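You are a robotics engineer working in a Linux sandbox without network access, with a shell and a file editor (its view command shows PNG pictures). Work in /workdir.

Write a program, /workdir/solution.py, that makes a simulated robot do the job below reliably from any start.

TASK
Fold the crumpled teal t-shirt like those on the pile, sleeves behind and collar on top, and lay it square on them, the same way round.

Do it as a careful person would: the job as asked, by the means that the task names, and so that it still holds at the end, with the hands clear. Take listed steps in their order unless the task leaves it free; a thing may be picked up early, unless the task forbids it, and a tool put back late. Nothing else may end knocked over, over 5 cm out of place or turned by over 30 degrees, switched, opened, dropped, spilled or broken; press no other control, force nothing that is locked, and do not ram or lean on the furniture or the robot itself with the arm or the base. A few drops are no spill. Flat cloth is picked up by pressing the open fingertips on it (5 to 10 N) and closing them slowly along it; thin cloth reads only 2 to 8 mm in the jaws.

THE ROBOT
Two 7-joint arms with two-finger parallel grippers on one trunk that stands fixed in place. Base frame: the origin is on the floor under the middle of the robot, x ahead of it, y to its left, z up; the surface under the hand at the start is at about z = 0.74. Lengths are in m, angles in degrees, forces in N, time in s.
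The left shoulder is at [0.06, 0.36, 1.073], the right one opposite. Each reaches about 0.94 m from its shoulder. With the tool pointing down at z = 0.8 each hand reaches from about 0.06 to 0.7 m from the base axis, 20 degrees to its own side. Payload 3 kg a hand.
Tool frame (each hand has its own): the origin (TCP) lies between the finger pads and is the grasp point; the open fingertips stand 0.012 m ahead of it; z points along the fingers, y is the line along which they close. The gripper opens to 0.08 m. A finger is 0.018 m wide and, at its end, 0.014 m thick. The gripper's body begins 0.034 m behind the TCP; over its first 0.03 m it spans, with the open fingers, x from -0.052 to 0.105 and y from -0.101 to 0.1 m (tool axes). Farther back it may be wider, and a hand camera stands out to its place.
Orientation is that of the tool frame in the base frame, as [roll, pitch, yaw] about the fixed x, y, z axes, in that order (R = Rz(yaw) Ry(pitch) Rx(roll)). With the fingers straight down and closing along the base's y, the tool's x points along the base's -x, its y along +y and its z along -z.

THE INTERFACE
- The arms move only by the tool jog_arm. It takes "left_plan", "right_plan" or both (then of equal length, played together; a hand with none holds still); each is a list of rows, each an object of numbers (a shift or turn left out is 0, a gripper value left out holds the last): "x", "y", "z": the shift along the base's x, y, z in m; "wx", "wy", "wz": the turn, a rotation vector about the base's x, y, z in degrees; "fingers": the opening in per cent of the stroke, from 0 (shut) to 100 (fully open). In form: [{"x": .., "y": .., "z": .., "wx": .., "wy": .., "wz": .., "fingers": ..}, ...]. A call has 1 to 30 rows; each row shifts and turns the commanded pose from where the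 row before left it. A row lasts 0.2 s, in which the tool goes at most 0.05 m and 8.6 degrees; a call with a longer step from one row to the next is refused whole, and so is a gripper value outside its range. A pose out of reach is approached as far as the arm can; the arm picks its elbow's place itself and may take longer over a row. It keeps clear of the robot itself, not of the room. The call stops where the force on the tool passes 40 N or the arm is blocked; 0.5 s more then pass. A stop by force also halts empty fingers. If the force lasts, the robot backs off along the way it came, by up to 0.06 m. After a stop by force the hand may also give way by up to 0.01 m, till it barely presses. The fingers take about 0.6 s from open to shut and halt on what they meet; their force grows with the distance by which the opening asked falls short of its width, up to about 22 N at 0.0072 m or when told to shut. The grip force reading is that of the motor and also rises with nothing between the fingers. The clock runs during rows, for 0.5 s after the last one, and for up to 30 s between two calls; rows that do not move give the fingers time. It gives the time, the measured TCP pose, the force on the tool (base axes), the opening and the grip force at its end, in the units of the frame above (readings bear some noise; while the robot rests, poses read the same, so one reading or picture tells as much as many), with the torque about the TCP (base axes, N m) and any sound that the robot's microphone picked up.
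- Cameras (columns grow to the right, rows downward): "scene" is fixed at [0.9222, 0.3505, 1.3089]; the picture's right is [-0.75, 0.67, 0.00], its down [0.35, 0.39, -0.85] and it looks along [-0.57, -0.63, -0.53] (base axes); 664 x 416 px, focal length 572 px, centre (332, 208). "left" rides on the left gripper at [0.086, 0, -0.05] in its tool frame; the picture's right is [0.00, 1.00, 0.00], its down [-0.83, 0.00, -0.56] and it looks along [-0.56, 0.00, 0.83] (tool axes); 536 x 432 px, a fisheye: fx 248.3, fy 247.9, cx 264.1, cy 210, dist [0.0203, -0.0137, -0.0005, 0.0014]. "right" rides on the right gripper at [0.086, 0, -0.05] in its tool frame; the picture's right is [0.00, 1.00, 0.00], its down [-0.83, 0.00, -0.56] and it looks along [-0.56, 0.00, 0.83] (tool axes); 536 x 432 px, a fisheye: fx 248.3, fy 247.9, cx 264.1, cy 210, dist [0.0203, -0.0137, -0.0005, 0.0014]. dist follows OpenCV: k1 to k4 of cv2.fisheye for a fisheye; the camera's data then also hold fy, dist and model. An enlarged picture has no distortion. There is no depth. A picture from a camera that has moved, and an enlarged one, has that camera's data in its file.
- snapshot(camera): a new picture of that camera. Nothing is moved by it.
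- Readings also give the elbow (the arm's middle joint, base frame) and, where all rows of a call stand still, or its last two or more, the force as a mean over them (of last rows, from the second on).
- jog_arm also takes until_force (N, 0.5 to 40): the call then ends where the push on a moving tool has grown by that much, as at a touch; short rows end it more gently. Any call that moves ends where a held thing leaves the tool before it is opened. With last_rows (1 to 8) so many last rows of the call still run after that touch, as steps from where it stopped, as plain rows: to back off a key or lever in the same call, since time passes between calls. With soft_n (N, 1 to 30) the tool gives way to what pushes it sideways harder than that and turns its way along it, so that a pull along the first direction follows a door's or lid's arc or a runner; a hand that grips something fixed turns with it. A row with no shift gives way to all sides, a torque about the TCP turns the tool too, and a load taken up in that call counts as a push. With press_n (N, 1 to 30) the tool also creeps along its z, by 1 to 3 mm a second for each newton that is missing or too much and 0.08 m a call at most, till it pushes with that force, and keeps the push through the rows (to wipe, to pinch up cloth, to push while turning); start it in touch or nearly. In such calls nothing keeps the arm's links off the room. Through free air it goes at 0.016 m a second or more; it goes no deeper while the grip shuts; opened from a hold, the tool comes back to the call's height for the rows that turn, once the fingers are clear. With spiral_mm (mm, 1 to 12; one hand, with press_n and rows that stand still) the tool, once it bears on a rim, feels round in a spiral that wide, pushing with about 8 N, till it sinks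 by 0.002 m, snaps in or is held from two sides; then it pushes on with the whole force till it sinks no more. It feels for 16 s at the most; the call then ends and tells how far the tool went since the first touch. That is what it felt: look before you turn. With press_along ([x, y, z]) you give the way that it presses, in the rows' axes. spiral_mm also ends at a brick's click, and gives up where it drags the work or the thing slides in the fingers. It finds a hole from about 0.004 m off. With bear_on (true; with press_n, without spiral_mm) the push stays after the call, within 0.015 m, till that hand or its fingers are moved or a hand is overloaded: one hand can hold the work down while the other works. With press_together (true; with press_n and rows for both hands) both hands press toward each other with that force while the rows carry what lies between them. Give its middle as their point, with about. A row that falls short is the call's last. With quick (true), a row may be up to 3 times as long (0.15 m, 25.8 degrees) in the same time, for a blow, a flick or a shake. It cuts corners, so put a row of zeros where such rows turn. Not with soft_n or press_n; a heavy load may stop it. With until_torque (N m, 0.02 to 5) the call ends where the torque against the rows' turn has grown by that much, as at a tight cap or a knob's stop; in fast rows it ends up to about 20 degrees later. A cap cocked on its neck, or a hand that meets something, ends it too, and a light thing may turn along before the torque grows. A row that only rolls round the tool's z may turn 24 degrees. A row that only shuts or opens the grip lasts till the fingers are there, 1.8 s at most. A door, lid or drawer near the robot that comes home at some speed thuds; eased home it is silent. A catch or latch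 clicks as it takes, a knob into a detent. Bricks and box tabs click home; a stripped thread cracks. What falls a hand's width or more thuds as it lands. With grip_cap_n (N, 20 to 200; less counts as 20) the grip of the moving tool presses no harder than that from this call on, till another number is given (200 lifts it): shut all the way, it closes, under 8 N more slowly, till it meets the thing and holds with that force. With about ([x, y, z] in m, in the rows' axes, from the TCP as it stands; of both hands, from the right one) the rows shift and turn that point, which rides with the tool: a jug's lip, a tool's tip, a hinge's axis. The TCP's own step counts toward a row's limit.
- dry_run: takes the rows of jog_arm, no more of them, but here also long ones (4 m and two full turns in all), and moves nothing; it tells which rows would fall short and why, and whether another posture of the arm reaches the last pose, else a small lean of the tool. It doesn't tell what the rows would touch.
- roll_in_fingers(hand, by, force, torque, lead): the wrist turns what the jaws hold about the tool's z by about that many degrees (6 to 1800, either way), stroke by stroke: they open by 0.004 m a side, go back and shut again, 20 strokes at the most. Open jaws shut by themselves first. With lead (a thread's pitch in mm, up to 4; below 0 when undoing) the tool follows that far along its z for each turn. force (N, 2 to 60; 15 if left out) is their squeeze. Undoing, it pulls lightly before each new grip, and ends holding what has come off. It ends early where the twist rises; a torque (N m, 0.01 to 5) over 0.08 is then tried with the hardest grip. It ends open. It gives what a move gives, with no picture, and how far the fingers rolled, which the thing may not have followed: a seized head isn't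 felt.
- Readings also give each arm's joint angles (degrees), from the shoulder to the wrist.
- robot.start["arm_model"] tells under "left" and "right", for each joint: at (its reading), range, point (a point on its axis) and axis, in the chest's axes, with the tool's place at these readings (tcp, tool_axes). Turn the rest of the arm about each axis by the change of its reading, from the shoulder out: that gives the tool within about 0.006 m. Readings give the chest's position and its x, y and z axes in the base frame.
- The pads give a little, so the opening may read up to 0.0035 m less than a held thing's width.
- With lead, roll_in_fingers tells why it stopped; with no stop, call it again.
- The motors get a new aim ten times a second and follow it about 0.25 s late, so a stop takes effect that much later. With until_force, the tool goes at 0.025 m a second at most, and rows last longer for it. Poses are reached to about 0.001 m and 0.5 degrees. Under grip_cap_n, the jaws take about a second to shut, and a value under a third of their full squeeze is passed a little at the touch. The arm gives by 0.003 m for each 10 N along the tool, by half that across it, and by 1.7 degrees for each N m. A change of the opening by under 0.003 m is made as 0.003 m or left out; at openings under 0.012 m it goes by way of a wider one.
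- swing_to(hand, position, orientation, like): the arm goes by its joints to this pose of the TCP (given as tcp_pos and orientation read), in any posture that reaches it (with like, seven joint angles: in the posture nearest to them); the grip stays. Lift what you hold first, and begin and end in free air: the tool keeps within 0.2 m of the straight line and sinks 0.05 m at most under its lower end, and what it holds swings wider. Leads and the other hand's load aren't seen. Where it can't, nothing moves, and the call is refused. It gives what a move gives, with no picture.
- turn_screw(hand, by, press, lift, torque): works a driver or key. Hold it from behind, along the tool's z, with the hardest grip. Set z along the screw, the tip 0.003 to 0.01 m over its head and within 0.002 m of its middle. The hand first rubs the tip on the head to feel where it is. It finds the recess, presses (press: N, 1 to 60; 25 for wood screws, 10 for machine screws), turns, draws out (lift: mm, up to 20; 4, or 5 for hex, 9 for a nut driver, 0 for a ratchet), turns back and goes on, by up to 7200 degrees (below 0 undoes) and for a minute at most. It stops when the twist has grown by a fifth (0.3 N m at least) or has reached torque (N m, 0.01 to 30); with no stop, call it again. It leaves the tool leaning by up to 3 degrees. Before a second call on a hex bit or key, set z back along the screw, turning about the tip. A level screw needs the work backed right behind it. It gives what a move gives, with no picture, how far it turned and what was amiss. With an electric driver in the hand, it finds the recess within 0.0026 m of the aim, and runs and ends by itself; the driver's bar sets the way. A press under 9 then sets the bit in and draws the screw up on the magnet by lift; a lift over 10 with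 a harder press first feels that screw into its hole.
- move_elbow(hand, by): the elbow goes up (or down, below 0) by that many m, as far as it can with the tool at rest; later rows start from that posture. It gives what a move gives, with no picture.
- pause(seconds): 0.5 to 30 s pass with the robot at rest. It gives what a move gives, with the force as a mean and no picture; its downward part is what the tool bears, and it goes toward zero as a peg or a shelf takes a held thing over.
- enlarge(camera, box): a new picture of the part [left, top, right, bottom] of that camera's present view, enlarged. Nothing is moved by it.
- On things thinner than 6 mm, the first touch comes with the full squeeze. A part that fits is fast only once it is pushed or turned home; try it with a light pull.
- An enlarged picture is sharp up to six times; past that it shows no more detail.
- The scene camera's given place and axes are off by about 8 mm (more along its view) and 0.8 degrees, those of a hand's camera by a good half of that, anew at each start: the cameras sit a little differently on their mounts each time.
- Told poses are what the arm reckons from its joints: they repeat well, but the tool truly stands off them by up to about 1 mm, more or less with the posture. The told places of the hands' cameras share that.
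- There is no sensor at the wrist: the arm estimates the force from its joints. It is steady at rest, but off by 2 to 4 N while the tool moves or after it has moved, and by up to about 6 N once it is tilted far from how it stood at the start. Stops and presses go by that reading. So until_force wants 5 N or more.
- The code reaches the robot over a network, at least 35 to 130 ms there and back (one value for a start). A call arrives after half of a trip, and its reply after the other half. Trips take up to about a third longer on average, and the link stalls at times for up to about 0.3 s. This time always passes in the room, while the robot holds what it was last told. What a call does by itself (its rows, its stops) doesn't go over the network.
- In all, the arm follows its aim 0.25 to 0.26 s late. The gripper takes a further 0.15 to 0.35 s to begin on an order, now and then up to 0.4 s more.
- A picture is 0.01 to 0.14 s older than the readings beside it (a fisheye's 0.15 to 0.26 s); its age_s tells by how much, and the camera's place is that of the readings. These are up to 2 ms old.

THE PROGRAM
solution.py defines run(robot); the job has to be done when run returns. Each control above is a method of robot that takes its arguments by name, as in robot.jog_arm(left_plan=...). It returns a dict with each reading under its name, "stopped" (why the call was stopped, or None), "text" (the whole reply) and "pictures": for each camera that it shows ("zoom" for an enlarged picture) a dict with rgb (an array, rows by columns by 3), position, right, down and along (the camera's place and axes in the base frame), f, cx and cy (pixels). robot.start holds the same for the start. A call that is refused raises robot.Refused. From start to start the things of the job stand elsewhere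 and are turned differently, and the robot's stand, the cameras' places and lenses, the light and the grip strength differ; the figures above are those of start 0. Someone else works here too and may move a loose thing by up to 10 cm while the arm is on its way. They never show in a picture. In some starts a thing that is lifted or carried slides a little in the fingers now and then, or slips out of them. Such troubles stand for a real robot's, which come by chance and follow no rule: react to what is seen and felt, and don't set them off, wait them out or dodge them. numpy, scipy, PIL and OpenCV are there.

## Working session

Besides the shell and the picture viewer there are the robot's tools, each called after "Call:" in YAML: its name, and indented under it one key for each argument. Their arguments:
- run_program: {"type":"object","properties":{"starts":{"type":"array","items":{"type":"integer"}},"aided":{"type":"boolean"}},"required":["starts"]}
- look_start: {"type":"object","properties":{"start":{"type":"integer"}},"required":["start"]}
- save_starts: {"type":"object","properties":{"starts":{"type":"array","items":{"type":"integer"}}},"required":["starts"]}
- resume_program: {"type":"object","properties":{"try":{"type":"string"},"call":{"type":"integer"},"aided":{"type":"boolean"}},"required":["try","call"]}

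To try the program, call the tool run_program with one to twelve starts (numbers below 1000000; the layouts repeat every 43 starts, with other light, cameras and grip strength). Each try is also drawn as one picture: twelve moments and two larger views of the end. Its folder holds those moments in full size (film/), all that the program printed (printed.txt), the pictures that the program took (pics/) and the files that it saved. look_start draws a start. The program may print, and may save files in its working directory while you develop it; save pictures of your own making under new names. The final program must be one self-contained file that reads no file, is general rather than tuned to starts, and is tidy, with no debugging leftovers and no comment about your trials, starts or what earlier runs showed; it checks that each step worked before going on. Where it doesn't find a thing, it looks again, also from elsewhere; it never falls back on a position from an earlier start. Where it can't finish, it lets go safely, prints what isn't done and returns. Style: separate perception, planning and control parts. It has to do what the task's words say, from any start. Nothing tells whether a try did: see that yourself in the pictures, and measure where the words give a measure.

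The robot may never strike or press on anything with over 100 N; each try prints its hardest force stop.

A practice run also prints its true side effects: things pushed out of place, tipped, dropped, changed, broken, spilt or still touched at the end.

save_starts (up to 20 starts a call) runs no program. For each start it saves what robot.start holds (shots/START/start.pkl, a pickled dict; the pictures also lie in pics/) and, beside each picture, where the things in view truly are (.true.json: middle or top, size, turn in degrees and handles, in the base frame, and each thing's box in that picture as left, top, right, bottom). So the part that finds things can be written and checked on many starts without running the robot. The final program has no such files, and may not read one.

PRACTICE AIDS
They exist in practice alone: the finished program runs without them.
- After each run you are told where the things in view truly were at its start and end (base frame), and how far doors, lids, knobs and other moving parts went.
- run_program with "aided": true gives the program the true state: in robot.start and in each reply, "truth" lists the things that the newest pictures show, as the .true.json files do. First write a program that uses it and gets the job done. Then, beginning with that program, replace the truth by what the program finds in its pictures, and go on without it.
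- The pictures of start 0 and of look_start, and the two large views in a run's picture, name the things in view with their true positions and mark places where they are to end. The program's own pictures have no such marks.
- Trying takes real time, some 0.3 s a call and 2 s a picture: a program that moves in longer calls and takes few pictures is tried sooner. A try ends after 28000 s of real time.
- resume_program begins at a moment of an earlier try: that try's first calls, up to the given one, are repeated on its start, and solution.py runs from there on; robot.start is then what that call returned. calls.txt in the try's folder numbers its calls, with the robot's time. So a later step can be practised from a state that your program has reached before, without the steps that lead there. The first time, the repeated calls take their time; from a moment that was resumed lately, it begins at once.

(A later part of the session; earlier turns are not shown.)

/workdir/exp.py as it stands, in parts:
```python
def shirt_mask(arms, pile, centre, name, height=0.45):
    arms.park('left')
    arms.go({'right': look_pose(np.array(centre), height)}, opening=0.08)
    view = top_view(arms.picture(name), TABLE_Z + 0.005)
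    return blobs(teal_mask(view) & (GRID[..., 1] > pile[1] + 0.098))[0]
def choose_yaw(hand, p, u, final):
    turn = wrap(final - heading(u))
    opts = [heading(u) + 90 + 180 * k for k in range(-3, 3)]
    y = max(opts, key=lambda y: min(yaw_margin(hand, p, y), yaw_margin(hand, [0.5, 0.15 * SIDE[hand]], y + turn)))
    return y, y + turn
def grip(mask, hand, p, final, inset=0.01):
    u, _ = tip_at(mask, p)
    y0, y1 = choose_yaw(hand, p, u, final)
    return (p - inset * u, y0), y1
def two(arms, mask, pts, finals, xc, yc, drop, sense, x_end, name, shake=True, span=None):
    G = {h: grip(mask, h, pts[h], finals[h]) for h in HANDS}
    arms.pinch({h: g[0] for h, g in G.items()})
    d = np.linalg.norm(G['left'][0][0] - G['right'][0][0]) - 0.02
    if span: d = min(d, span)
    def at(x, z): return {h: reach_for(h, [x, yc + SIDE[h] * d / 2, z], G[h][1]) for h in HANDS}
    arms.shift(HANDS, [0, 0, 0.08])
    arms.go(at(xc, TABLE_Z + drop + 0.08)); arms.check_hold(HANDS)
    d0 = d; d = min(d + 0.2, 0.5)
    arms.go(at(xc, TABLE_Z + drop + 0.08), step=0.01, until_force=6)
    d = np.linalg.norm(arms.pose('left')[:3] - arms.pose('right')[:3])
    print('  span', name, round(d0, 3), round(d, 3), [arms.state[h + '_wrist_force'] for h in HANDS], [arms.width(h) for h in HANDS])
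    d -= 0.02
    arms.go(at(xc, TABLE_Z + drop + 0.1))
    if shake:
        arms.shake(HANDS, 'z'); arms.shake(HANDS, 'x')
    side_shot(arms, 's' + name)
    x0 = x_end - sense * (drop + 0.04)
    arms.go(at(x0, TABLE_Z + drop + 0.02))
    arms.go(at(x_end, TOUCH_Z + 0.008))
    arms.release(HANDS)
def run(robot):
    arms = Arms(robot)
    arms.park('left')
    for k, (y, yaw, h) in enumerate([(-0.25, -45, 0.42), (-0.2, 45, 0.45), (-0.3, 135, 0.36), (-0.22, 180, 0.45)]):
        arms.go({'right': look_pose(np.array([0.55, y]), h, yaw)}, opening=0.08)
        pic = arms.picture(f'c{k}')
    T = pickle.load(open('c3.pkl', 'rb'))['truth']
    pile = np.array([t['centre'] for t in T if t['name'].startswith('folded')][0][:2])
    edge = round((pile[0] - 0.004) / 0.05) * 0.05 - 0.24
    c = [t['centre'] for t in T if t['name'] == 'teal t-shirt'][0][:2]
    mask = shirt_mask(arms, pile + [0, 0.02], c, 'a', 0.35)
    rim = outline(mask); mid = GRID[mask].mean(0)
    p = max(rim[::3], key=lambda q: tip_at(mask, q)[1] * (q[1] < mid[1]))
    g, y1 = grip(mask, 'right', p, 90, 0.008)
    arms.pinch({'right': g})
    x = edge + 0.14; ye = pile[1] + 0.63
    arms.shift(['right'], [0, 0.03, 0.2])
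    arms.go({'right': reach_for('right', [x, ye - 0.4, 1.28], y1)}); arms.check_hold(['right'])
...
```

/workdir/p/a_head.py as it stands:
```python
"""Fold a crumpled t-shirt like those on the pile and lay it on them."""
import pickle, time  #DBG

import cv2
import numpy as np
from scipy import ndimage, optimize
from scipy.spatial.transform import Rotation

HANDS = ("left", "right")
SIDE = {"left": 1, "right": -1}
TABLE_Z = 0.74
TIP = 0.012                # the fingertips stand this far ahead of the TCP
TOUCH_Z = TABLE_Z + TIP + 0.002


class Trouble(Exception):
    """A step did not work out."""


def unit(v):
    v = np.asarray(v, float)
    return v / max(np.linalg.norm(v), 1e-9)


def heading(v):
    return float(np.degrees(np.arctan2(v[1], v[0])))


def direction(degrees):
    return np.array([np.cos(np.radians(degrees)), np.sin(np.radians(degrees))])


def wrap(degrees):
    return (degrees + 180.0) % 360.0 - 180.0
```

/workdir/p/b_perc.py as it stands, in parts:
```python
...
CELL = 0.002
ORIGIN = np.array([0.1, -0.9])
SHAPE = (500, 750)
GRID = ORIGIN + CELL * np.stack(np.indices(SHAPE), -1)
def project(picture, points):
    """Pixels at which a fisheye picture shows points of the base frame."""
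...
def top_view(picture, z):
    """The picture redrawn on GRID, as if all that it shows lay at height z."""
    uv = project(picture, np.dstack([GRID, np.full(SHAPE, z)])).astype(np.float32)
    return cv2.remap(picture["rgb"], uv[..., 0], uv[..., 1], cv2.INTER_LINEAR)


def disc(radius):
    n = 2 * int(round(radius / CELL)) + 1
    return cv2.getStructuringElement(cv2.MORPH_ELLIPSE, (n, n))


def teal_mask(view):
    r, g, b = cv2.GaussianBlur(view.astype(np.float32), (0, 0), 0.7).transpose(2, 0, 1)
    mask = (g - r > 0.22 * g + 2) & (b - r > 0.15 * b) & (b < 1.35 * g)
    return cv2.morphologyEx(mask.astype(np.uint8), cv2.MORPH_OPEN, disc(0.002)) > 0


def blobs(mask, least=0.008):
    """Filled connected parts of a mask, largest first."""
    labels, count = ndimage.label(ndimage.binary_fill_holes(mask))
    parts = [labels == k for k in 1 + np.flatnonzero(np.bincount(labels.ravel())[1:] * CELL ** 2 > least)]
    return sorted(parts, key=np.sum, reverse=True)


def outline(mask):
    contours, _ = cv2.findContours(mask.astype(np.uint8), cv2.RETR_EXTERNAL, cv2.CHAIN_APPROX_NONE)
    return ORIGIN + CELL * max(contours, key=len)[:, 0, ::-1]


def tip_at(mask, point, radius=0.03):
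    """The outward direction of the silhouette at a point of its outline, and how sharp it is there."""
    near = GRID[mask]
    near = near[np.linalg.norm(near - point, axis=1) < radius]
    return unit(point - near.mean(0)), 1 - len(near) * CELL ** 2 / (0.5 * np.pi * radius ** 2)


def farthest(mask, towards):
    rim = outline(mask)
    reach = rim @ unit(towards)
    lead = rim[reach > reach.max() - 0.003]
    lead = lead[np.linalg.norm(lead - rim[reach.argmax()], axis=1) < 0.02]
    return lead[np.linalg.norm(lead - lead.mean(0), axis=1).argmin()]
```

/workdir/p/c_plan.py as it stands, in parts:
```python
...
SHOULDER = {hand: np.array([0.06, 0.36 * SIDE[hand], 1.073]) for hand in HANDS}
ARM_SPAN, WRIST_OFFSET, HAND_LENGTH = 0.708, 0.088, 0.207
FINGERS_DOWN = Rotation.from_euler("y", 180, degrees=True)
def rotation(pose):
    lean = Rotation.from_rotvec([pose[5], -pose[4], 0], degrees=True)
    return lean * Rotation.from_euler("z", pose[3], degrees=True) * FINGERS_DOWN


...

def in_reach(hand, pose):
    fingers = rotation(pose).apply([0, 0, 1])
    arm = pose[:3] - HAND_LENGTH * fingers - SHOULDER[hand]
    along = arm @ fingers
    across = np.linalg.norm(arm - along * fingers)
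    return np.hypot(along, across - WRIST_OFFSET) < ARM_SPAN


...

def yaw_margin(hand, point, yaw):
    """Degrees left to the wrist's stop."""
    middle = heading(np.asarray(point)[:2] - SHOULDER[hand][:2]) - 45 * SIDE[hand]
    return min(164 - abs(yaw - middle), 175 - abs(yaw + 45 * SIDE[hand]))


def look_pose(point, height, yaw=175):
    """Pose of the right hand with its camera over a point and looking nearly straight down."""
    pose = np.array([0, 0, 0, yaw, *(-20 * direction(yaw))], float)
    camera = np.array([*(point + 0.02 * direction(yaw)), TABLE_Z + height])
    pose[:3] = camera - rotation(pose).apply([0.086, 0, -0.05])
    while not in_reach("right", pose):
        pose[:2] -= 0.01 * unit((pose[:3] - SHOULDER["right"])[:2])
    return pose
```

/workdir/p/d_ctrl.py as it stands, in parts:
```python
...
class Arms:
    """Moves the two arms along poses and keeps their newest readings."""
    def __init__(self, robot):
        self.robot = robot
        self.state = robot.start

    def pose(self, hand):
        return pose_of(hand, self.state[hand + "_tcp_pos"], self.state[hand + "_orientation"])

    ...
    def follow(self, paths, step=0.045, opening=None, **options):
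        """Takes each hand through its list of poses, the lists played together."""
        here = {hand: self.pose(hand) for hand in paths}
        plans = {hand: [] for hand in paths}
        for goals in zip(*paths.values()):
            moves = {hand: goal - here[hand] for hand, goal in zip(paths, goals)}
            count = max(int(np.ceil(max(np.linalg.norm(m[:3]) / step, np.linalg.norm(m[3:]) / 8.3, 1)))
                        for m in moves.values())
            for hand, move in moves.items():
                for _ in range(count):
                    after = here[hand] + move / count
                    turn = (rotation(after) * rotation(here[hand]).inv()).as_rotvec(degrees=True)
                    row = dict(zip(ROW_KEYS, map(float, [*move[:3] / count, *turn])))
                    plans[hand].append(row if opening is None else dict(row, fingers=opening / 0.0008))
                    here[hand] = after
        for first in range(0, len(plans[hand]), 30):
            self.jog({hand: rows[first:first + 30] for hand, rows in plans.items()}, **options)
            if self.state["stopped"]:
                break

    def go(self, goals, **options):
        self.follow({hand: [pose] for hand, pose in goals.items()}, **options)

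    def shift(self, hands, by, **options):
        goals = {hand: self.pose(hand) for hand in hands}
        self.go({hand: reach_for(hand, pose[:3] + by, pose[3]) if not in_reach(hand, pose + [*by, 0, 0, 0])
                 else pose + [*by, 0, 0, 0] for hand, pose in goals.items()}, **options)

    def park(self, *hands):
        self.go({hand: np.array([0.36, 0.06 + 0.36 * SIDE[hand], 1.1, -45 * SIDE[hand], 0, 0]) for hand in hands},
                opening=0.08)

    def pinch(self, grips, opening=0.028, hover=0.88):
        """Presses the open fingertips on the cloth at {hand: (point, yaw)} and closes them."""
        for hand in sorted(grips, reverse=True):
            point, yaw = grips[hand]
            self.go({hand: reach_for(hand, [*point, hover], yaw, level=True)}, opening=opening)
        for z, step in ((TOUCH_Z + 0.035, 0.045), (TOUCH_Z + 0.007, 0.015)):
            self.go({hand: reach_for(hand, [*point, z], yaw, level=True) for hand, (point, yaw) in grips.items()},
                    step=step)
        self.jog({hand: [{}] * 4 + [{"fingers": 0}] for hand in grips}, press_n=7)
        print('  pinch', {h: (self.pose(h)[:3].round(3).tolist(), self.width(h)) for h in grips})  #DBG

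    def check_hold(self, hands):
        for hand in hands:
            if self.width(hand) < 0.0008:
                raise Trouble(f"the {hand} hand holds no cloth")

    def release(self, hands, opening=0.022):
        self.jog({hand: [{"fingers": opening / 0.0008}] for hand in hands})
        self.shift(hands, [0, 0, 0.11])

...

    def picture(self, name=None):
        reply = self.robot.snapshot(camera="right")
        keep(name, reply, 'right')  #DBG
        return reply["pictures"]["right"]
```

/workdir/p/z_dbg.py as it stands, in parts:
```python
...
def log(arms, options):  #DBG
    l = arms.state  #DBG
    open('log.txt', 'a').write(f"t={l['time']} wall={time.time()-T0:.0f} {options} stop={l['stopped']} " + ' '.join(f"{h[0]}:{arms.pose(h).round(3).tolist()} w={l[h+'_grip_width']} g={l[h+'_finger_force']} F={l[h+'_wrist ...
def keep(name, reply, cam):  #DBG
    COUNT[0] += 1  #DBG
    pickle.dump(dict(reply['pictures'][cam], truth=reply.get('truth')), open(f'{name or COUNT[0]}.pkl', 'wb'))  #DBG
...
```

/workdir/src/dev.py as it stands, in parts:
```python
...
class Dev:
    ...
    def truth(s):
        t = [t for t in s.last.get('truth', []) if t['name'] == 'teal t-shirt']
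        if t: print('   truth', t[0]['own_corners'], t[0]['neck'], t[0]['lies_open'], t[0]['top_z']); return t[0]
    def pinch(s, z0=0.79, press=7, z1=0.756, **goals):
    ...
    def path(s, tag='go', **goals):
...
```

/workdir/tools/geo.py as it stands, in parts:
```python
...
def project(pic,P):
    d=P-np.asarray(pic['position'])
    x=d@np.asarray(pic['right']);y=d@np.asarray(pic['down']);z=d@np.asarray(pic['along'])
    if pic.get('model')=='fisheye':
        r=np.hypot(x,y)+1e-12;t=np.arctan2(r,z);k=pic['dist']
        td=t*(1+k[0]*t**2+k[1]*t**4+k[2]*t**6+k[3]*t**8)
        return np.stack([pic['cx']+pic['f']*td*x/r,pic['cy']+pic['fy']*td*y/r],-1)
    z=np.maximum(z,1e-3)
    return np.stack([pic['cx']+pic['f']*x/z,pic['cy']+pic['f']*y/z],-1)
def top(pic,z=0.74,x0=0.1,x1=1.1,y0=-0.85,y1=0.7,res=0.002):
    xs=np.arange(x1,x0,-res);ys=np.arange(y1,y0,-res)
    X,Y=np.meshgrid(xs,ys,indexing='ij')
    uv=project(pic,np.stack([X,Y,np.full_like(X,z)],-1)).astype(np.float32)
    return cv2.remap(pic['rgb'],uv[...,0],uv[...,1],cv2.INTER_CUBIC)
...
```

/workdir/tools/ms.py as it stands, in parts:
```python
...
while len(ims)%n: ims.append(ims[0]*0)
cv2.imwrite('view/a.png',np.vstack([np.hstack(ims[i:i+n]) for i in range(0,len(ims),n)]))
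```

```bash
cd /workdir; cat > tools/m.py <<'E'
import sys,pickle,glob,cv2,numpy as np,os
sys.path.insert(0,'tools')
from geo import *
# m.py run[:s1,s2] size name... : montage; names with a leading @ are drawn as top views round the shirt; rows = starts
run,_,only=sys.argv[1].partition(':')
runs=sorted(glob.glob(f'runs/{int(run):03d}_*'),key=lambda r:int(r.split('start')[1]))
if only: runs=[r for r in runs if r.split('start')[1] in only.split(',')]
S=int(sys.argv[2]);ims=[];HALF=float(os.environ.get('HALF',0.3))
def teal(v):
    r,g,b=v.astype(float).transpose(2,0,1); return (g-r>0.22*g+2)&(b-r>0.15*b)&(b<1.35*g)
for r in runs:
    for n in sys.argv[3:]:
        fs=sorted(glob.glob(f'{r}/{n.lstrip("@^")}.pkl'),key=os.path.getmtime) or [None]
        for f in fs:
            im=np.zeros((S,S,3),np.uint8)
            if f:
                pic=pickle.load(open(f,'rb'))
                if n[0] in '@^':
                    z=0.745 if n[0]=='@' else 0.795
                    t=[t for t in (pic.get('truth') or []) if t['name']=='teal t-shirt']
                    c=pic.get('centre') if pic.get('centre') is not None else np.round(t[0]['centre'],2) if t else np.round(pic['position'],2)
                    x1,y1=c[0]+HALF,c[1]+HALF; res=2*HALF/S
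                    a=top(pic,z,x1-2*HALF,x1,y1-2*HALF,y1,res)[:S,:S,::-1]
                    im[:a.shape[0],:a.shape[1]]=np.clip(a*(225/max(np.percentile(a.max(2),90),60)),0,255)
                    px=lambda p:(int((y1-p[1])/res),int((x1-p[0])/res))
                    if t and not os.environ.get('NOT'):
                        for k,p in enumerate(t[0]['own_corners']+[t[0]['neck']]):
                            q=px(p); cv2.circle(im,q,2,(0,0,255),1); cv2.putText(im,['H0','H1','S1','S0','N'][k],(q[0]+4,q[1]),0,0.35,(0,0,255),1)
                    mk=f[:-4]+'.marks'
                    if os.path.exists(mk):
                        for m in pickle.load(open(mk,'rb')):
                            m=np.array(m,float).reshape(-1,2)
                            if len(m)==1: cv2.drawMarker(im,px(m[0]),(0,255,255),cv2.MARKER_CROSS,8)
                            else: cv2.polylines(im,[np.array([px(q) for q in m])],len(m)>2,(255,0,255),1)
                else:
                    a=pic['rgb'][:,:,::-1]; k=S/max(a.shape[:2]); a=cv2.resize(a,None,fx=k,fy=k,interpolation=cv2.INTER_AREA)[:S,:S]
                    im[:a.shape[0],:a.shape[1]]=np.clip(a*1.3,0,255)
            cv2.putText(im,r.split('start')[1]+' '+(os.path.basename(f)[:-4] if f else ''),(4,14),0,0.5,(255,0,0),1); ims.append(im)
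n=int(os.environ.get('COLS',min(len(ims),1980//S)))
while len(ims)%n: ims.append(ims[0]*0)
cv2.imwrite('view/a.png',np.vstack([np.hstack(ims[i:i+n]) for i in range(0,len(ims),n)]))
E
COLS=5 python3 tools/m.py 23:2 380 c0 c1 c2 c3 a @a @b sc @c; cat runs/023_start2/log.txt | cut -c1-330 | tail -22
```

```text
t=40.8 wall=84 {} stop=None l:[0.36, 0.42, 1.099, -45.0, -0.071, 0.071] w=0.0801 g=0.0 F=[0.1, 0.3, -0.5] r:[0.4, 0.232, 0.875, 180.1, -0.0, 0.1] w=0.0218 g=0.0 F=[2.1, 0.9, 0.1]
t=43.0 wall=84 {} stop=None l:[0.36, 0.42, 1.099, -45.0, -0.141, -0.0] w=0.0801 g=0.1 F=[0.9, 0.0, -0.3] r:[0.317, 0.02, 1.113, 175.117, 19.637, -1.581] w=0.0801 g=0.0 F=[3.1, -0.4, -0.5]
t=47.6 wall=87 {} stop=None l:[0.36, 0.42, 1.1, -45.0, 0.283, -0.283] w=0.0801 g=0.0 F=[0.1, -1.6, -1.0] r:[0.36, -0.226, 0.881, 15.199, -0.298, 0.334] w=0.0278 g=0.1 F=[1.4, 0.5, -2.6]
t=49.6 wall=88 {} stop=None l:[0.432, 0.232, 0.88, -10.601, -0.436, 0.387] w=0.0278 g=0.2 F=[-0.6, -0.5, 0.0] r:[0.36, -0.225, 0.882, 15.4, -0.176, 0.263] w=0.0278 g=0.2 F=[1.4, 0.1, -1.2]
t=50.8 wall=89 {} stop=None l:[0.431, 0.232, 0.789, -10.8, 0.079, -0.117] w=0.0278 g=0.0 F=[-0.5, -0.9, -0.7] r:[0.361, -0.226, 0.79, 15.401, -0.113, -0.342] w=0.0278 g=0.0 F=[1.4, -0.4, 1.1]
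t=51.7 wall=92 {} stop=None l:[0.433, 0.232, 0.761, -10.3, 0.081, -0.116] w=0.0278 g=0.1 F=[-0.4, -0.3, -0.5] r:[0.361, -0.228, 0.76, 15.3, 0.167, 0.149] w=0.0278 g=0.1 F=[1.9, -0.2, -0.5]
t=54.1 wall=100 {'press_n': 7} stop=None l:[0.434, 0.232, 0.756, -10.201, 0.323, -0.465] w=0.0021 g=44.3 F=[-1.0, -2.0, 5.5] r:[0.362, -0.227, 0.754, 15.401, 0.279, 0.492] w=0.0018 g=44.1 F=[-0.5, 1.4, 13.2]
t=55.3 wall=105 {} stop=None l:[0.433, 0.233, 0.832, -10.2, 0.215, 0.063] w=0.0021 g=44.1 F=[0.6, -1.6, -0.2] r:[0.361, -0.228, 0.831, 15.301, 0.237, 0.272] w=0.0018 g=44.3 F=[0.8, -0.6, -1.0]
t=57.1 wall=112 {} stop=None l:[0.41, 0.222, 1.09, -0.1, 0.2, -0.1] w=0.0021 g=43.8 F=[0.6, -1.6, -1.2] r:[0.41, -0.222, 1.09, 0.299, -0.401, 0.198] w=0.0018 g=44.0 F=[1.4, -0.9, -2.0]
t=58.8 wall=117 {'until_force': 6} stop=None l:[0.41, 0.249, 1.09, 0.2, -0.1, -0.0] w=0.0021 g=43.7 F=[-0.4, -2.0, 0.3] r:[0.41, -0.25, 1.09, -0.1, 0.0, 0.0] w=0.0018 g=44.3 F=[2.5, 2.2, -1.3]
t=59.5 wall=119 {} stop=None l:[0.41, 0.24, 1.111, -0.3, -0.1, 0.001] w=0.0021 g=44.3 F=[0.6, -1.3, -1.0] r:[0.41, -0.24, 1.11, -0.1, -0.0, -0.1] w=0.0018 g=44.4 F=[0.3, 0.2, -1.0]
t=61.4 wall=126 {} stop=None l:[0.63, 0.238, 1.031, 0.0, 0.2, 0.1] w=0.0021 g=44.0 F=[-0.6, -0.9, 0.5] r:[0.631, -0.24, 1.03, -0.1, 0.1, -0.1] w=0.0018 g=43.3 F=[2.1, 0.0, -0.9]
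t=64.0 wall=135 {} stop=None l:[0.32, 0.24, 0.761, 0.1, -0.2, -0.2] w=0.0021 g=43.9 F=[-1.0, -0.5, -1.3] r:[0.319, -0.24, 0.762, -0.1, 0.2, -0.0] w=0.0018 g=43.8 F=[1.6, -0.1, -0.1]
t=65.2 wall=139 {} stop=None l:[0.32, 0.24, 0.761, 0.1, -0.3, -0.101] w=0.0221 g=0.0 F=[-0.4, -1.3, -1.2] r:[0.32, -0.239, 0.762, 0.0, 0.1, -0.0] w=0.0218 g=0.1 F=[1.2, 0.1, -0.8]
t=69.2 wall=151 {} stop=None l:[0.32, 0.24, 0.835, 0.201, -0.299, -0.201] w=0.0221 g=0.1 F=[-0.3, -0.8, -0.6] r:[0.32, -0.239, 0.799, 0.0, 0.1, 0.2] w=0.0218 g=0.0 F=[2.4, 0.1, -0.2] TEXT time: 69.2 | left_tcp_pos: [0.3201, 0.2403, 0.8349] | left_orientation: [-179.8, -0.3, -179.8] | left_wrist_force: [-0.3, -0.8, -0.6] | left_w
t=71.4 wall=153 {} stop=None l:[0.359, 0.42, 1.1, -45.199, 0.353, -0.072] w=0.0798 g=0.0 F=[-0.1, -0.3, -1.3] r:[0.319, -0.24, 0.8, 0.0, 0.1, 0.2] w=0.0218 g=0.0 F=[0.6, -0.7, 0.5]
t=72.7 wall=154 {} stop=None l:[0.36, 0.42, 1.1, -45.0, 0.212, 0.071] w=0.0798 g=0.1 F=[-0.5, 0.9, -1.0] r:[0.321, -0.236, 0.804, 2.0, 0.403, -0.086] w=0.0801 g=0.0 F=[0.7, -2.2, -0.5] TEXT time: 72.7 | left_tcp_pos: [0.3595, 0.4201, 1.0997] | left_orientation: [179.8, 0.1, 135.0] | left_wrist_force: [-0.5, 0.9, -1.0] | left_wri
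t=74.1 wall=155 {} stop=None l:[0.36, 0.42, 1.1, -45.0, 0.212, 0.071] w=0.0798 g=0.1 F=[-0.5, 1.1, -1.2] r:[0.32, -0.236, 0.804, 2.1, 0.403, -0.085] w=0.0278 g=0.0 F=[0.8, -2.2, -0.6] TEXT time: 74.1 | left_tcp_pos: [0.3595, 0.4202, 1.0997] | left_orientation: [179.8, 0.1, 135.0] | left_wrist_force: [-0.5, 1.1, -1.2] | left_wris
t=76.8 wall=156 {} stop=None l:[0.619, 0.175, 0.879, -47.2, -0.136, 0.147] w=0.0278 g=0.1 F=[-1.1, -0.6, -0.6] r:[0.32, -0.237, 0.804, 2.0, 0.403, -0.086] w=0.0278 g=0.0 F=[0.3, -3.0, -1.6]
t=78.2 wall=158 {} stop=None l:[0.618, 0.176, 0.79, -47.3, 0.209, -0.079] w=0.0278 g=0.0 F=[-0.1, -1.2, 0.7] r:[0.327, -0.234, 0.788, -18.9, -0.0, -0.0] w=0.0278 g=0.2 F=[1.4, -1.3, 0.5]
t=79.2 wall=159 {} stop=None l:[0.619, 0.175, 0.762, -47.301, -0.158, -0.418] w=0.0278 g=0.1 F=[-1.1, -0.7, -0.3] r:[0.327, -0.234, 0.761, -18.3, 0.031, 0.095] w=0.0278 g=0.0 F=[1.4, 0.4, -1.2]
t=81.0 wall=167 {'press_n': 7} stop=stopped in row 5 (left hand): the force on the tool passed its limit at 40 N (the readings are from after the stop); the commanded pose is now the measured one l:[0.62, 0.177, 0.752, -47.1, -0.147, -0.136] w=0.0 g=0.0 F=[0.0, -0.7, -1.5] r:[0.328, -0.233, 0.757, -18.2, 0.125, 0.38] w=0.0023 g=
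```

View /workdir/view/a.png

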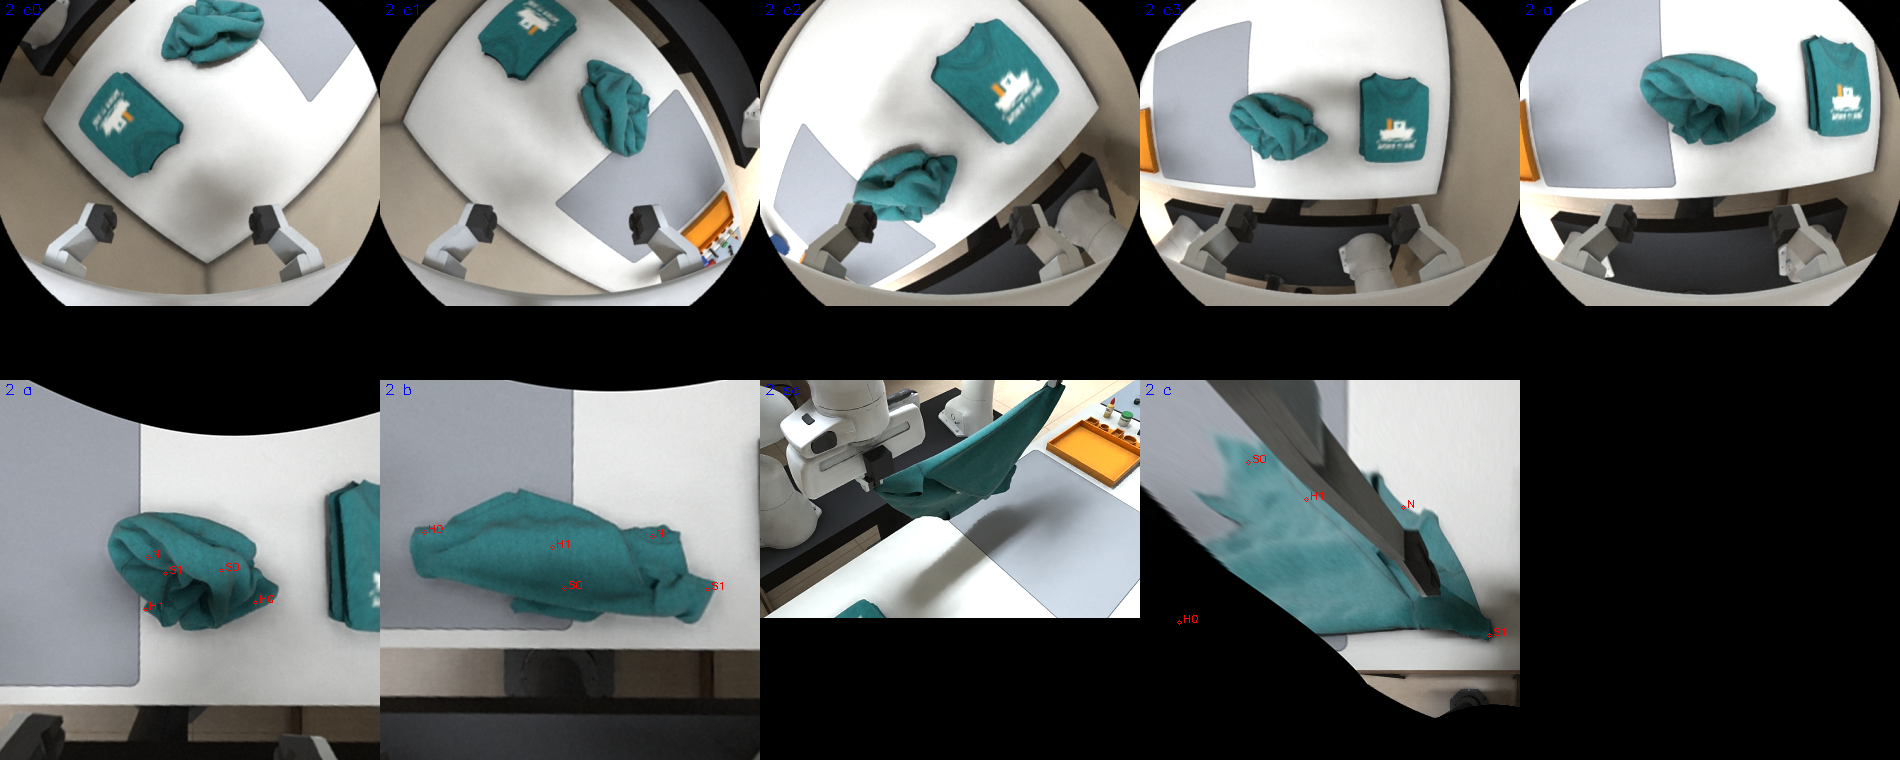

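```bash
cd /workdir; sed -i "s/+ (' TEXT ' + l\['text'\]\[:300\].replace('\\\\n', ' | ') if 'short' in l\['text'\] else '')/+ ' ' + ' | '.join(x for x in l['text'].split('\\\\n') if not x.startswith(('time', 'left_', 'right_', 'chest')))[:400]/" p/z_dbg.py; cat p/z_dbg.py | head -5
cat > exp0.py <<'E'
def run(robot):
    arms = Arms(robot)
    print(robot.start['right_joint angles'])
    r = robot.jog_arm(right_plan=[dict(z=0.02)] * 3)
    print([x for x in r['text'].split('\n') if not x.startswith(('time', 'left_', 'chest'))], [k for k in r if not k.startswith(('left_', 'right_'))])
E
cat p/a_head.py p/b_perc.py p/c_plan.py p/d_ctrl.py p/z_dbg.py exp0.py > solution.py; cat runs/023_start2/calls.txt | tail -12
```

```text
T0 = time.time(); COUNT = [0]  #DBG
def log(arms, options):  #DBG
    l = arms.state  #DBG
    open('log.txt', 'a').write(f"t={l['time']} wall={time.time()-T0:.0f} {options} stop={l['stopped']} " + ' '.join(f"{h[0]}:{arms.pose(h).round(3).tolist()} w={l[h+'_grip_width']} g={l[h+'_finger_force']} F={l[h+'_wrist_force']}" for h in HANDS) + ' ' + ' | '.join(x for x in l['text'].split('\n') if not x.startswith(('time', 'left_', 'right_', 'chest')))[:400] + '\n')  #DBG
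def keep(name, reply, cam):  #DBG
36 61.4 s jog_arm
37 64.0 s jog_arm
38 65.2 s jog_arm
39 69.2 s jog_arm
40 71.4 s jog_arm
41 72.7 s jog_arm
42 72.8 s snapshot
43 74.1 s jog_arm
44 76.8 s jog_arm
45 78.2 s jog_arm
46 79.2 s jog_arm
47 81.0 s jog_arm
```

Call:
resume_program:
  try: "runs/023_start2"
  call: 38

```text
start 2: the program ran to its end; ended at 66 s after 1 calls; force stops 0; side effects: ts tee is still touched; picture: runs/024_start2/film.png
truly, at the start (base frame, m): teal t-shirt middle [0.484, -0.093, 0.766], its own corners (two of the hem, then the upper outer ends) [[0.429, -0.194, 0.742], [0.418, -0.02, 0.747], [0.475, -0.052, 0.741], [0.479, -0.139, 0.741]], the middle of its top edge [0.5, -0.024, 0.751], 22% lying open; folded teal t-shirt middle [0.5, -0.397, 0.771], turned -89.0 degrees; folded teal t-shirt middle [0.51, -0.393, 0.75], turned -91.0 degrees
truly, at the end (base frame, m): teal t-shirt middle [0.419, 0.013, 0.747], its own corners (two of the hem, then the upper outer ends) [[0.336, 0.235, 0.748], [0.531, 0.047, 0.754], [0.316, -0.242, 0.747], [0.591, 0.139, 0.747]], the middle of its top edge [0.518, -0.106, 0.742], 62% lying open; folded teal t-shirt middle [0.5, -0.397, 0.771], turned -89.0 degrees; folded teal t-shirt middle [0.51, -0.393, 0.75], turned -91.0 degrees
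[29.0, 14.8, -12.7, 170.3, -32.7, -5.9, 49.3]
['right_tcp_pos: [0.3191, -0.2398, 0.7976]', 'right_orientation: [-180.0, 0.1, 179.9]', 'right_wrist_force: [0.8, 0.0, -1.7]', 'right_wrist_torque: [0.02, 0.36, -0.2]', 'right_grip_width: 0.0218', 'right_finger_force: 0.2', 'right_joint angles: [-3.7, 3.5, 21.0, 173.7, -24.8, 3.2, 42.1]', 'right_elbow: [0.158, -0.3369, 1.3841]', "right hand out of reach, approached as far as the arm can: row 2 (row 2: the arm would meet the robot's body; short by 0.004 m and 0.0 degrees)", "right joints allow a turn about the tool's z of: [80.0, -60.0]"] ['stopped', 'text', 'time', 'right hand out of reach, approached as far as the arm can', "right joints allow a turn about the tool's z of", 'chest position', 'chest axes', 'pictures']
```

```bash
cd /workdir; cat >> p/b_perc.py <<'E'

def fill(polygon):
    mask = np.zeros(SHAPE, np.uint8)
    cv2.fillPoly(mask, [np.round((polygon - ORIGIN)[:, ::-1] / CELL * 16).astype(np.int32)], 1, shift=4)
    return mask > 0


def print_weight(view, cloth):
    """How far each cell of a teal cloth is covered by its light print, from 0 to 1."""
    inner = cv2.erode(cloth.astype(np.uint8), disc(0.008)) > 0
    if not inner.any():
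        return np.zeros(SHAPE)
    red, green = view[..., 0].astype(float), view[..., 1].astype(float)
    plain_red, plain_green = np.median(red[inner]), np.median(green[inner])
    return inner * np.clip((red - plain_red - 0.25 * plain_green) / (0.8 * plain_green), 0, 1)


def weighted_middle(weight):
    return np.tensordot(weight, GRID, 2) / weight.sum()


def remounted(picture, error):
    """The picture with its camera shifted (m) and turned (rad) in its own axes."""
    axes = np.array([picture["right"], picture["down"], picture["along"]])
    right, down, along = Rotation.from_rotvec(error[3:]).as_matrix().T @ axes
    return dict(picture, position=picture["position"] + error[:3] @ axes, right=right, down=down, along=along)


def calibrate(pictures, pixels, guess):
    """How the camera truly sits on its mount, and the place of one point seen in all pictures."""
    spread = np.array([0.004] * 3 + [0.008] * 3)

    def misfit(v):
        off = [project(remounted(p, v[:6]), v[6:]) - px for p, px in zip(pictures, pixels)]
        return np.concatenate([np.ravel(off) / 0.3, v[:6] / spread])

    fit = optimize.least_squares(misfit, [0] * 6 + [*guess], x_scale=0.01, loss="soft_l1", f_scale=2.0)
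    return fit.x[:6], fit.x[6:], 0.3 * np.abs(fit.fun[:-6]).max()

E
cat p/a_head.py p/b_perc.py p/c_plan.py > /tmp/lib.py; cat > /tmp/t.py <<'E'
import sys; sys.path.insert(0,'/tmp')
from lib import *
import glob,json
P={2:(0.5,-0.397),10:(0.55,-0.597),13:(0.7,-0.447),27:(0.45,-0.547),34:(0.7,-0.547),20:(0.6,-0.497)}
for s,c in P.items():
    pics=[];px=[];raw=[]
    for k in range(4):
        p=pickle.load(open(f'runs/023_start{s}/c{k}.pkl','rb'))
        v=top_view(p,0.782)
        B=[b for b in blobs(teal_mask(v)) if np.linalg.norm(GRID[b].mean(0)-c)<0.1]
        if not B: continue
        w=print_weight(v,B[0]); m=weighted_middle(w)
        raw.append((k,((m-c)*1000).round(1).tolist(),round(w.sum()*4)))
        if w.sum()*4>2000: pics.append(p); px.append(project(p,np.array([*m,0.782])))
    e,pt,r=calibrate(pics,px,[*m,0.782])
    print(s,raw); print('    ',(e*1000).round(1),((pt-[*c,0.782])*1000).round(1),round(r,2))
E
python3 /tmp/t.py
```

```text
2 [(0, [-41.3, 2.2], 4906), (1, [-33.4, 1.1], 4299), (2, [-34.7, 0.9], 4706), (3, [-37.4, 3.0], 4749)]
     [ 3.3  8.4  1.9 18.2 -6.  11.2] [-39.8   2.2  -0.6] 0.87
10 [(0, [-38.2, 9.3], 4500), (1, [nan, nan], 0), (2, [-38.9, -4.3], 4449), (3, [-37.7, -2.6], 4744)]
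     [  1.2  -1.6  -0.2  -4.8  -6.9 -10.8] [-32.6  35.2  35.6] 0.31
13 [(0, [-36.7, 2.0], 5261), (1, [-39.3, -1.0], 4908), (2, [nan, nan], 0), (3, [-34.4, 1.1], 4785)]
     [-1.3  4.7  1.1  7.3  3.3 -4.5] [-37.7   5.9   8.8] 0.3
27 [(0, [-30.2, 8.4], 5015), (1, [nan, nan], 0), (2, [-43.7, -5.8], 4942), (3, [-36.7, -6.3], 5013)]
     [-5.5 -3.2 -0.6 -7.8 -5.2 -1. ] [-35.4   4.4   3.7] 0.31
34 [(0, [-56.1, 65.1], 1), (1, [-43.7, 8.6], 4387), (3, [-36.5, 5.7], 4336)]
     [-1.4  0.5  0.1 -0.7 -3.4 -1. ] [-48.9  36.3  34.5] 0.01
20 [(0, [-34.5, 3.4], 4561), (1, [-32.8, 7.5], 4496), (2, [-41.3, 7.6], 4494), (3, [-41.5, 7.8], 4492)]
     [ -1.   -7.7  -1.4 -11.1   2.5   6.7] [-37.8 -14.6 -32.1] 0.34/tmp/lib.py:117: RuntimeWarning: invalid value encountered in divide
  return np.tensordot(weight, GRID, 2) / weight.sum()
```

```bash
cd /workdir; cat > /tmp/t.py <<'E'
import sys; sys.path.insert(0,'/tmp')
from lib import *
base=pickle.load(open('runs/023_start2/c0.pkl','rb'))
def cam(pose):
    R=rotation(pose); a=np.radians(34.2)
    return dict(base,position=pose[:3]+R.apply([0.086,0,-0.05]),right=R.apply([0,1,0]),down=R.apply([-np.cos(a),0,-np.sin(a)]),along=R.apply([-np.sin(a),0,np.cos(a)]))
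def back(p,px,z):
    return optimize.least_squares(lambda v: project(p,np.array([*v,z]))-px,p['position'][:2]).x
rng=np.random.default_rng(0)
P=np.array([0.6,-0.5])
sets={'A':[(0,.02,.45,175),(0,.22,.45,175),(0,.08,.40,90),(-.05,.1,.42,0),(0,.2,.42,-60),(0,.03,.27,175)],
'B':[(0,.02,.45,175),(0,.22,.45,175),(0,.08,.40,90),(-.05,.1,.42,0),(0,.2,.42,-60)],
'C':[(0,.0,.45,175),(0,.22,.42,175),(0,0.0,.42,0),(0,.22,.42,0)],
'D':[(0,.0,.45,175),(0,.24,.42,175),(0,0.0,.42,90),(0,0.0,.3,0),(0,.24,.42,0)],
'E':[(0,.0,.45,175),(0.05,.24,.42,175),(-0.1,0.0,.3,175),(0,0.0,.42,90),(0,0.0,.3,0),(-0.1,.24,.42,0)],
}
for n,V in sets.items():
    E=[];Z=[]
    for t in range(25):
        e=rng.normal(size=6)*np.array([.003]*3+[.006]*3)
        pics=[cam(look_pose(P+v[:2],v[2],v[3])) for v in V]
        X=np.array([*P+[-0.037,0],0.782])
        px=[project(remounted(p,e),X)+rng.normal(size=2)*0.3 for p in pics]
        f,pt,r=calibrate(pics,px,X+0.005)
        L=cam(look_pose(np.array([0.55,0]),0.45))
        E.append([np.linalg.norm(back(remounted(L,f),project(remounted(L,e),np.array([*q,.74])),.74)-q) for q in ([.55,0],[.72,.15],[.38,-.15],[.38,.15],[.72,-.15])]);Z.append(pt-X)
    print(n,(np.sqrt(np.mean(np.square(E),0))*1000).round(1),(np.std(Z,0)*1000).round(1))
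E
python3 /tmp/t.py
```

```text
A [0.5 2.1 1.4 1.5 2. ] [0.4 0.4 3.2]
B [0.4 1.8 1.8 1.5 2.1] [0.5 0.6 3.4]
C [0.4 1.6 1.8 1.9 1.7] [0.3 0.3 3.2]
D [0.6 1.8 1.7 1.6 2. ] [0.4 0.3 2.9]
E [0.5 2.3 1.8 1.9 2.1] [0.1 0.2 3.7]
```

```bash
cd /workdir; python3 - <<'E'
import re
s=open('p/c_plan.py').read()
a=s.index('def in_reach'); b=s.index('def yaw_margin')
s=s[:a]+'''def overreach(hand, pose):
    """1 if a pose is too far for the arm, -1 if it is too near its shoulder, else 0."""
    fingers = rotation(pose).apply([0, 0, 1])
    arm = pose[:3] - HAND_LENGTH * fingers - SHOULDER[hand]
    along = arm @ fingers
    span = np.hypot(along, np.linalg.norm(arm - along * fingers) - WRIST_OFFSET)
    return int(span > ARM_SPAN[1]) - int(span < ARM_SPAN[0])


def reach_for(hand, point, yaw, level=False):
    """The most upright pose that reaches a point; with level, both fingertips stay equally high."""
    pose = np.array([*point, yaw, 0, 0], float)
    away = unit((pose[:3] - SHOULDER[hand])[:2])
    if level and abs(away @ direction(yaw)) > 0.5:
        away = direction(yaw) * np.sign(away @ direction(yaw))
    away *= overreach(hand, pose)
    while overreach(hand, pose) and np.linalg.norm(pose[4:]) < 48:
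        pose[4:] += 2 * away
    return pose


'''+s[b:]
s=s.replace('ARM_SPAN, WRIST_OFFSET, HAND_LENGTH = 0.708, 0.088, 0.207','ARM_SPAN, WRIST_OFFSET, HAND_LENGTH = (0.235, 0.708), 0.088, 0.207')
s=s.replace('''    while not in_reach("right", pose):
        pose[:2] -= 0.01 * unit((pose[:3] - SHOULDER["right"])[:2])''','''    while overreach("right", pose):
        pose[:2] -= 0.01 * overreach("right", pose) * unit((pose[:3] - SHOULDER["right"])[:2])''')
open('p/c_plan.py','w').write(s)
s=open('p/d_ctrl.py').read()
a=s.index('    def shift'); b=s.index('    def park')
s=s[:a]+'''    def shift(self, hands, by, **options):
        goals = {hand: self.pose(hand) + [*by, 0, 0, 0] for hand in hands}
        self.go({hand: reach_for(hand, pose[:3], pose[3]) if overreach(hand, pose) else pose
                 for hand, pose in goals.items()}, **options)

'''+s[b:]
s=s.replace('''            if self.state["stopped"]:
                break
''','''            if self.state["stopped"]:
                return
        for hand, goal in here.items():
            if np.linalg.norm((self.pose(hand) - goal)[:3]) > 0.015:
                raise Trouble(f"the {hand} arm fell short")
''')
s=s.replace('''    def picture(self, name=None):
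        reply = self.robot.snapshot(camera="right")
        keep(name, reply, 'right')  #DBG
        return reply["pictures"]["right"]
''','''    def look(self, point, height=0.45, yaw=175):
        """A picture from above a point, taken by the right hand's camera."""
        self.go({"right": look_pose(np.asarray(point), height, yaw)}, opening=0.08)
        self.robot.pause(seconds=0.5)
        reply = self.robot.snapshot(camera="right")
        picture = remounted(reply["pictures"]["right"], self.mount_error)
        keep(None, dict(reply, pictures={'right': picture}), 'right')  #DBG
        return picture
''').replace('''        self.state = robot.start
''','''        self.state = robot.start
        self.mount_error = np.zeros(6)
''')
open('p/d_ctrl.py','w').write(s)
E
cat >> p/b_perc.py <<'E'

def box_of(mask):
    """Middle, size (along, across) and turn of the rectangle round a mask that lies roughly along x."""
    middle, size, turn = cv2.minAreaRect((outline(mask) * 1000).astype(np.float32))
    if turn > 45:
        size, turn = size[::-1], turn - 90
    return np.array(middle) / 1000, np.array(size) / 1000 + CELL, turn


def find_pile(picture, z, near=None):
    """Mask and print of the neatly folded, printed shirt in a picture, or None."""
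    view = top_view(picture, z)
    best, best_score = None, 0.8
    for mask in blobs(teal_mask(view), 0.02):
        middle, size, _ = box_of(mask)
        weight = print_weight(view, mask)
        score = mask.sum() * CELL ** 2 / size.prod()
        if weight.sum() * CELL ** 2 > 0.001 and size.max() < 0.32 and score > best_score and \
                (near is None or np.linalg.norm(middle - near) < 0.15):
            best, best_score = (mask, weight), score
    return best


def front_edge(picture, pile_middle):
    """The x of the table's front edge: the first step of colour between the pile and the robot."""
    view = top_view(picture, TABLE_Z)
    band = np.abs(GRID[0, :, 1] - pile_middle[1] - 0.05) < 0.12
    bare = np.where(cv2.dilate(teal_mask(view).astype(np.uint8), disc(0.012))[..., None], np.nan, view + 10.0)
    steps = np.abs(np.log(bare[3:, band] / bare[:-3, band])).sum(2)
    steps = np.median(np.nan_to_num(steps), axis=1)
    xs = GRID[:-3, 0, 0] + 1.5 * CELL
    first = np.flatnonzero((steps > 0.3) & (xs < pile_middle[0]))
    if not len(first):
        return None
    rows = np.arange(max(first[-1] - 5, 0), first[-1] + 1)
    return float(xs[rows[steps[rows].argmax()]])

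E
cat >> p/z_dbg.py <<'E'
def mark(*marks):  #DBG
    name = f'{COUNT[0]}.marks'  #DBG
    old = pickle.load(open(name, 'rb')) if name in MARKED else []  #DBG
    MARKED.add(name); pickle.dump(old + [np.array(m) for m in marks], open(name, 'wb'))  #DBG
MARKED = set()  #DBG
def note(*a):  #DBG
    open('notes.txt', 'a').write(f'[{COUNT[0]}] ' + ' '.join(str(np.round(x, 3).tolist() if isinstance(x, (np.ndarray, float)) else x) for x in a) + '\n')  #DBG
E
sed -i "s/    COUNT\[0\] += 1  #DBG/    COUNT[0] += name is None  #DBG/" p/z_dbg.py
sed -i "s/        print('  pinch'/        note('  pinch'/" p/d_ctrl.py
python3 - <<'E'
s=open('/workdir/exp.py').read()
s=s[s.index('def choose_yaw'):s.index('def run(')].replace("print('  span'","note('  span'").replace("    arms.pinch({h: g[0]","    mark(*[g[0][0] for g in G.values()])\n    arms.pinch({h: g[0]").replace("d + 0.2, 0.5","d + 0.2, 0.54")
s='''def shirt_mask(arms, pile, centre, height=0.45):
    arms.park('left')
    view = top_view(arms.look(centre, height), TABLE_Z + 0.005)
    return blobs(teal_mask(view) & (GRID[..., 1] > pile[1] + 0.098))[0]
'''+s+'''def setup(arms):
    arms.park('left')
    z = TABLE_Z + 0.04
    found = find_pile(arms.look([0.58, -0.4], 0.5), z)
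    pile = box_of(found[0])[0]
    pics, px = [], []
    for dy, h, yaw in ((0, 0.45, 175), (0.2, 0.42, 175), (0.2, 0.42, 0), (0, 0.42, 0)):
        pic = arms.look(pile + [0, dy], h, yaw)
        found = find_pile(pic, z, pile)
        if found:
            m = weighted_middle(found[1]); pics.append(pic); px.append(project(pic, np.array([*m, z])))
    e, pt, r = calibrate(pics, px, [*m, z]); arms.mount_error = e
    pic = remounted(pics[0], e)
    pile, size, turn = box_of(find_pile(pic, pt[2] - 0.008, pile)[0])
    edge = front_edge(pic, pile)
    note('cal', len(pics), e * 1000, pt, r, 'pile', pile, size, turn, 'edge', edge)
    return pile, edge
def main(robot):
    arms = Arms(robot)
    pile, edge = setup(arms)
    x0 = max(edge + 0.03, 0.34)
    mask = shirt_mask(arms, pile + [0, 0.02], pile + [0, 0.3], 0.42)
    mask = shirt_mask(arms, pile + [0, 0.02], GRID[mask].mean(0) - [0, 0.05], 0.35)
    rim = outline(mask); mid = GRID[mask].mean(0)
    p = max(rim[::3], key=lambda q: tip_at(mask, q)[1] * (q[1] < mid[1]))
    g, y1 = grip(mask, 'right', p, 90, 0.008); mark(g[0])
    arms.pinch({'right': g})
    x = x0 + 0.1; ye = pile[1] + 0.63
    arms.shift(['right'], [0, 0.03, 0.2])
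    arms.go({'right': reach_for('right', [x, ye - 0.4, 1.28], y1)}); arms.check_hold(['right'])
    arms.go({'right': reach_for('right', [x, ye - 0.5, 1.22], y1)})
    arms.go({'right': reach_for('right', [x, ye, 0.765], y1)})
    arms.release(['right'])
    mask = shirt_mask(arms, pile, [x, ye - 0.22])
    pts = {'left': farthest(mask, [0, 1]), 'right': farthest(mask, [0, -1])}
    yc = np.clip(pile[1] + 0.46, -0.15, 0.0)
    two(arms, mask, pts, {'left': 90, 'right': -90}, x0 + 0.12, yc, 0.27, -1, x0 + 0.04, 'c', shake=False)
    mask = shirt_mask(arms, pile, [x0 + 0.17, yc])
    pts = {'left': farthest(mask, [1, 0.4]), 'right': farthest(mask, [0, -1])}
    two(arms, mask, pts, {'left': 90, 'right': -90}, x0 + 0.1, yc, 0.32, 1, x0 + 0.31, 'd')
    mask = shirt_mask(arms, pile, [x0 + 0.18, yc])
    pts = {'left': farthest(mask, [-1, 0.7]), 'right': farthest(mask, [-1, -0.7])}
    two(arms, mask, pts, {'left': 135, 'right': -135}, x0 + 0.17, 0, 0.38, -1, x0, 'e')
    mask = shirt_mask(arms, pile, [x0 + 0.18, 0])
def run(robot):
    try: main(robot)
    except Exception as e:
        import traceback; note(traceback.format_exc()); print(repr(e)[:100])
'''
open('/workdir/exp.py','w').write(s)
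E
sh build.sh; cat p/a_head.py p/b_perc.py p/c_plan.py > /tmp/lib.py; cat > /tmp/t.py <<'E'
import sys; sys.path.insert(0,'/tmp')
from lib import *
for s in (2,10,13,27,34,20):
    for k in (2,3):
        p=pickle.load(open(f'runs/023_start{s}/c{k}.pkl','rb'))
        f=find_pile(p,0.775)
        print(s,k,f and [np.round(x,3).tolist() for x in box_of(f[0])], f and front_edge(p,box_of(f[0])[0]))
E
python3 /tmp/t.py
```

```text
2 2 [[0.502, -0.395], [0.222, 0.188], 0.0] 0.265
2 3 [[0.499, -0.392], [0.22, 0.19], 0.0] 0.263
10 2 None None
10 3 [[0.548, -0.598], [0.218, 0.202], 0.0] 0.313
13 2 None None
13 3 [[0.701, -0.445], [0.218, 0.192], 1.469] 0.46699999999999997
27 2 [[0.445, -0.55], [0.224, 0.198], 1.45] 0.203
27 3 [[0.45, -0.551], [0.219, 0.197], 0.895] 0.21100000000000002
34 2 None None
34 3 [[0.698, -0.54], [0.214, 0.194], 0.0] 0.469
20 2 None None
20 3 [[0.593, -0.487], [0.214, 0.191], 0.881] 0.361
```

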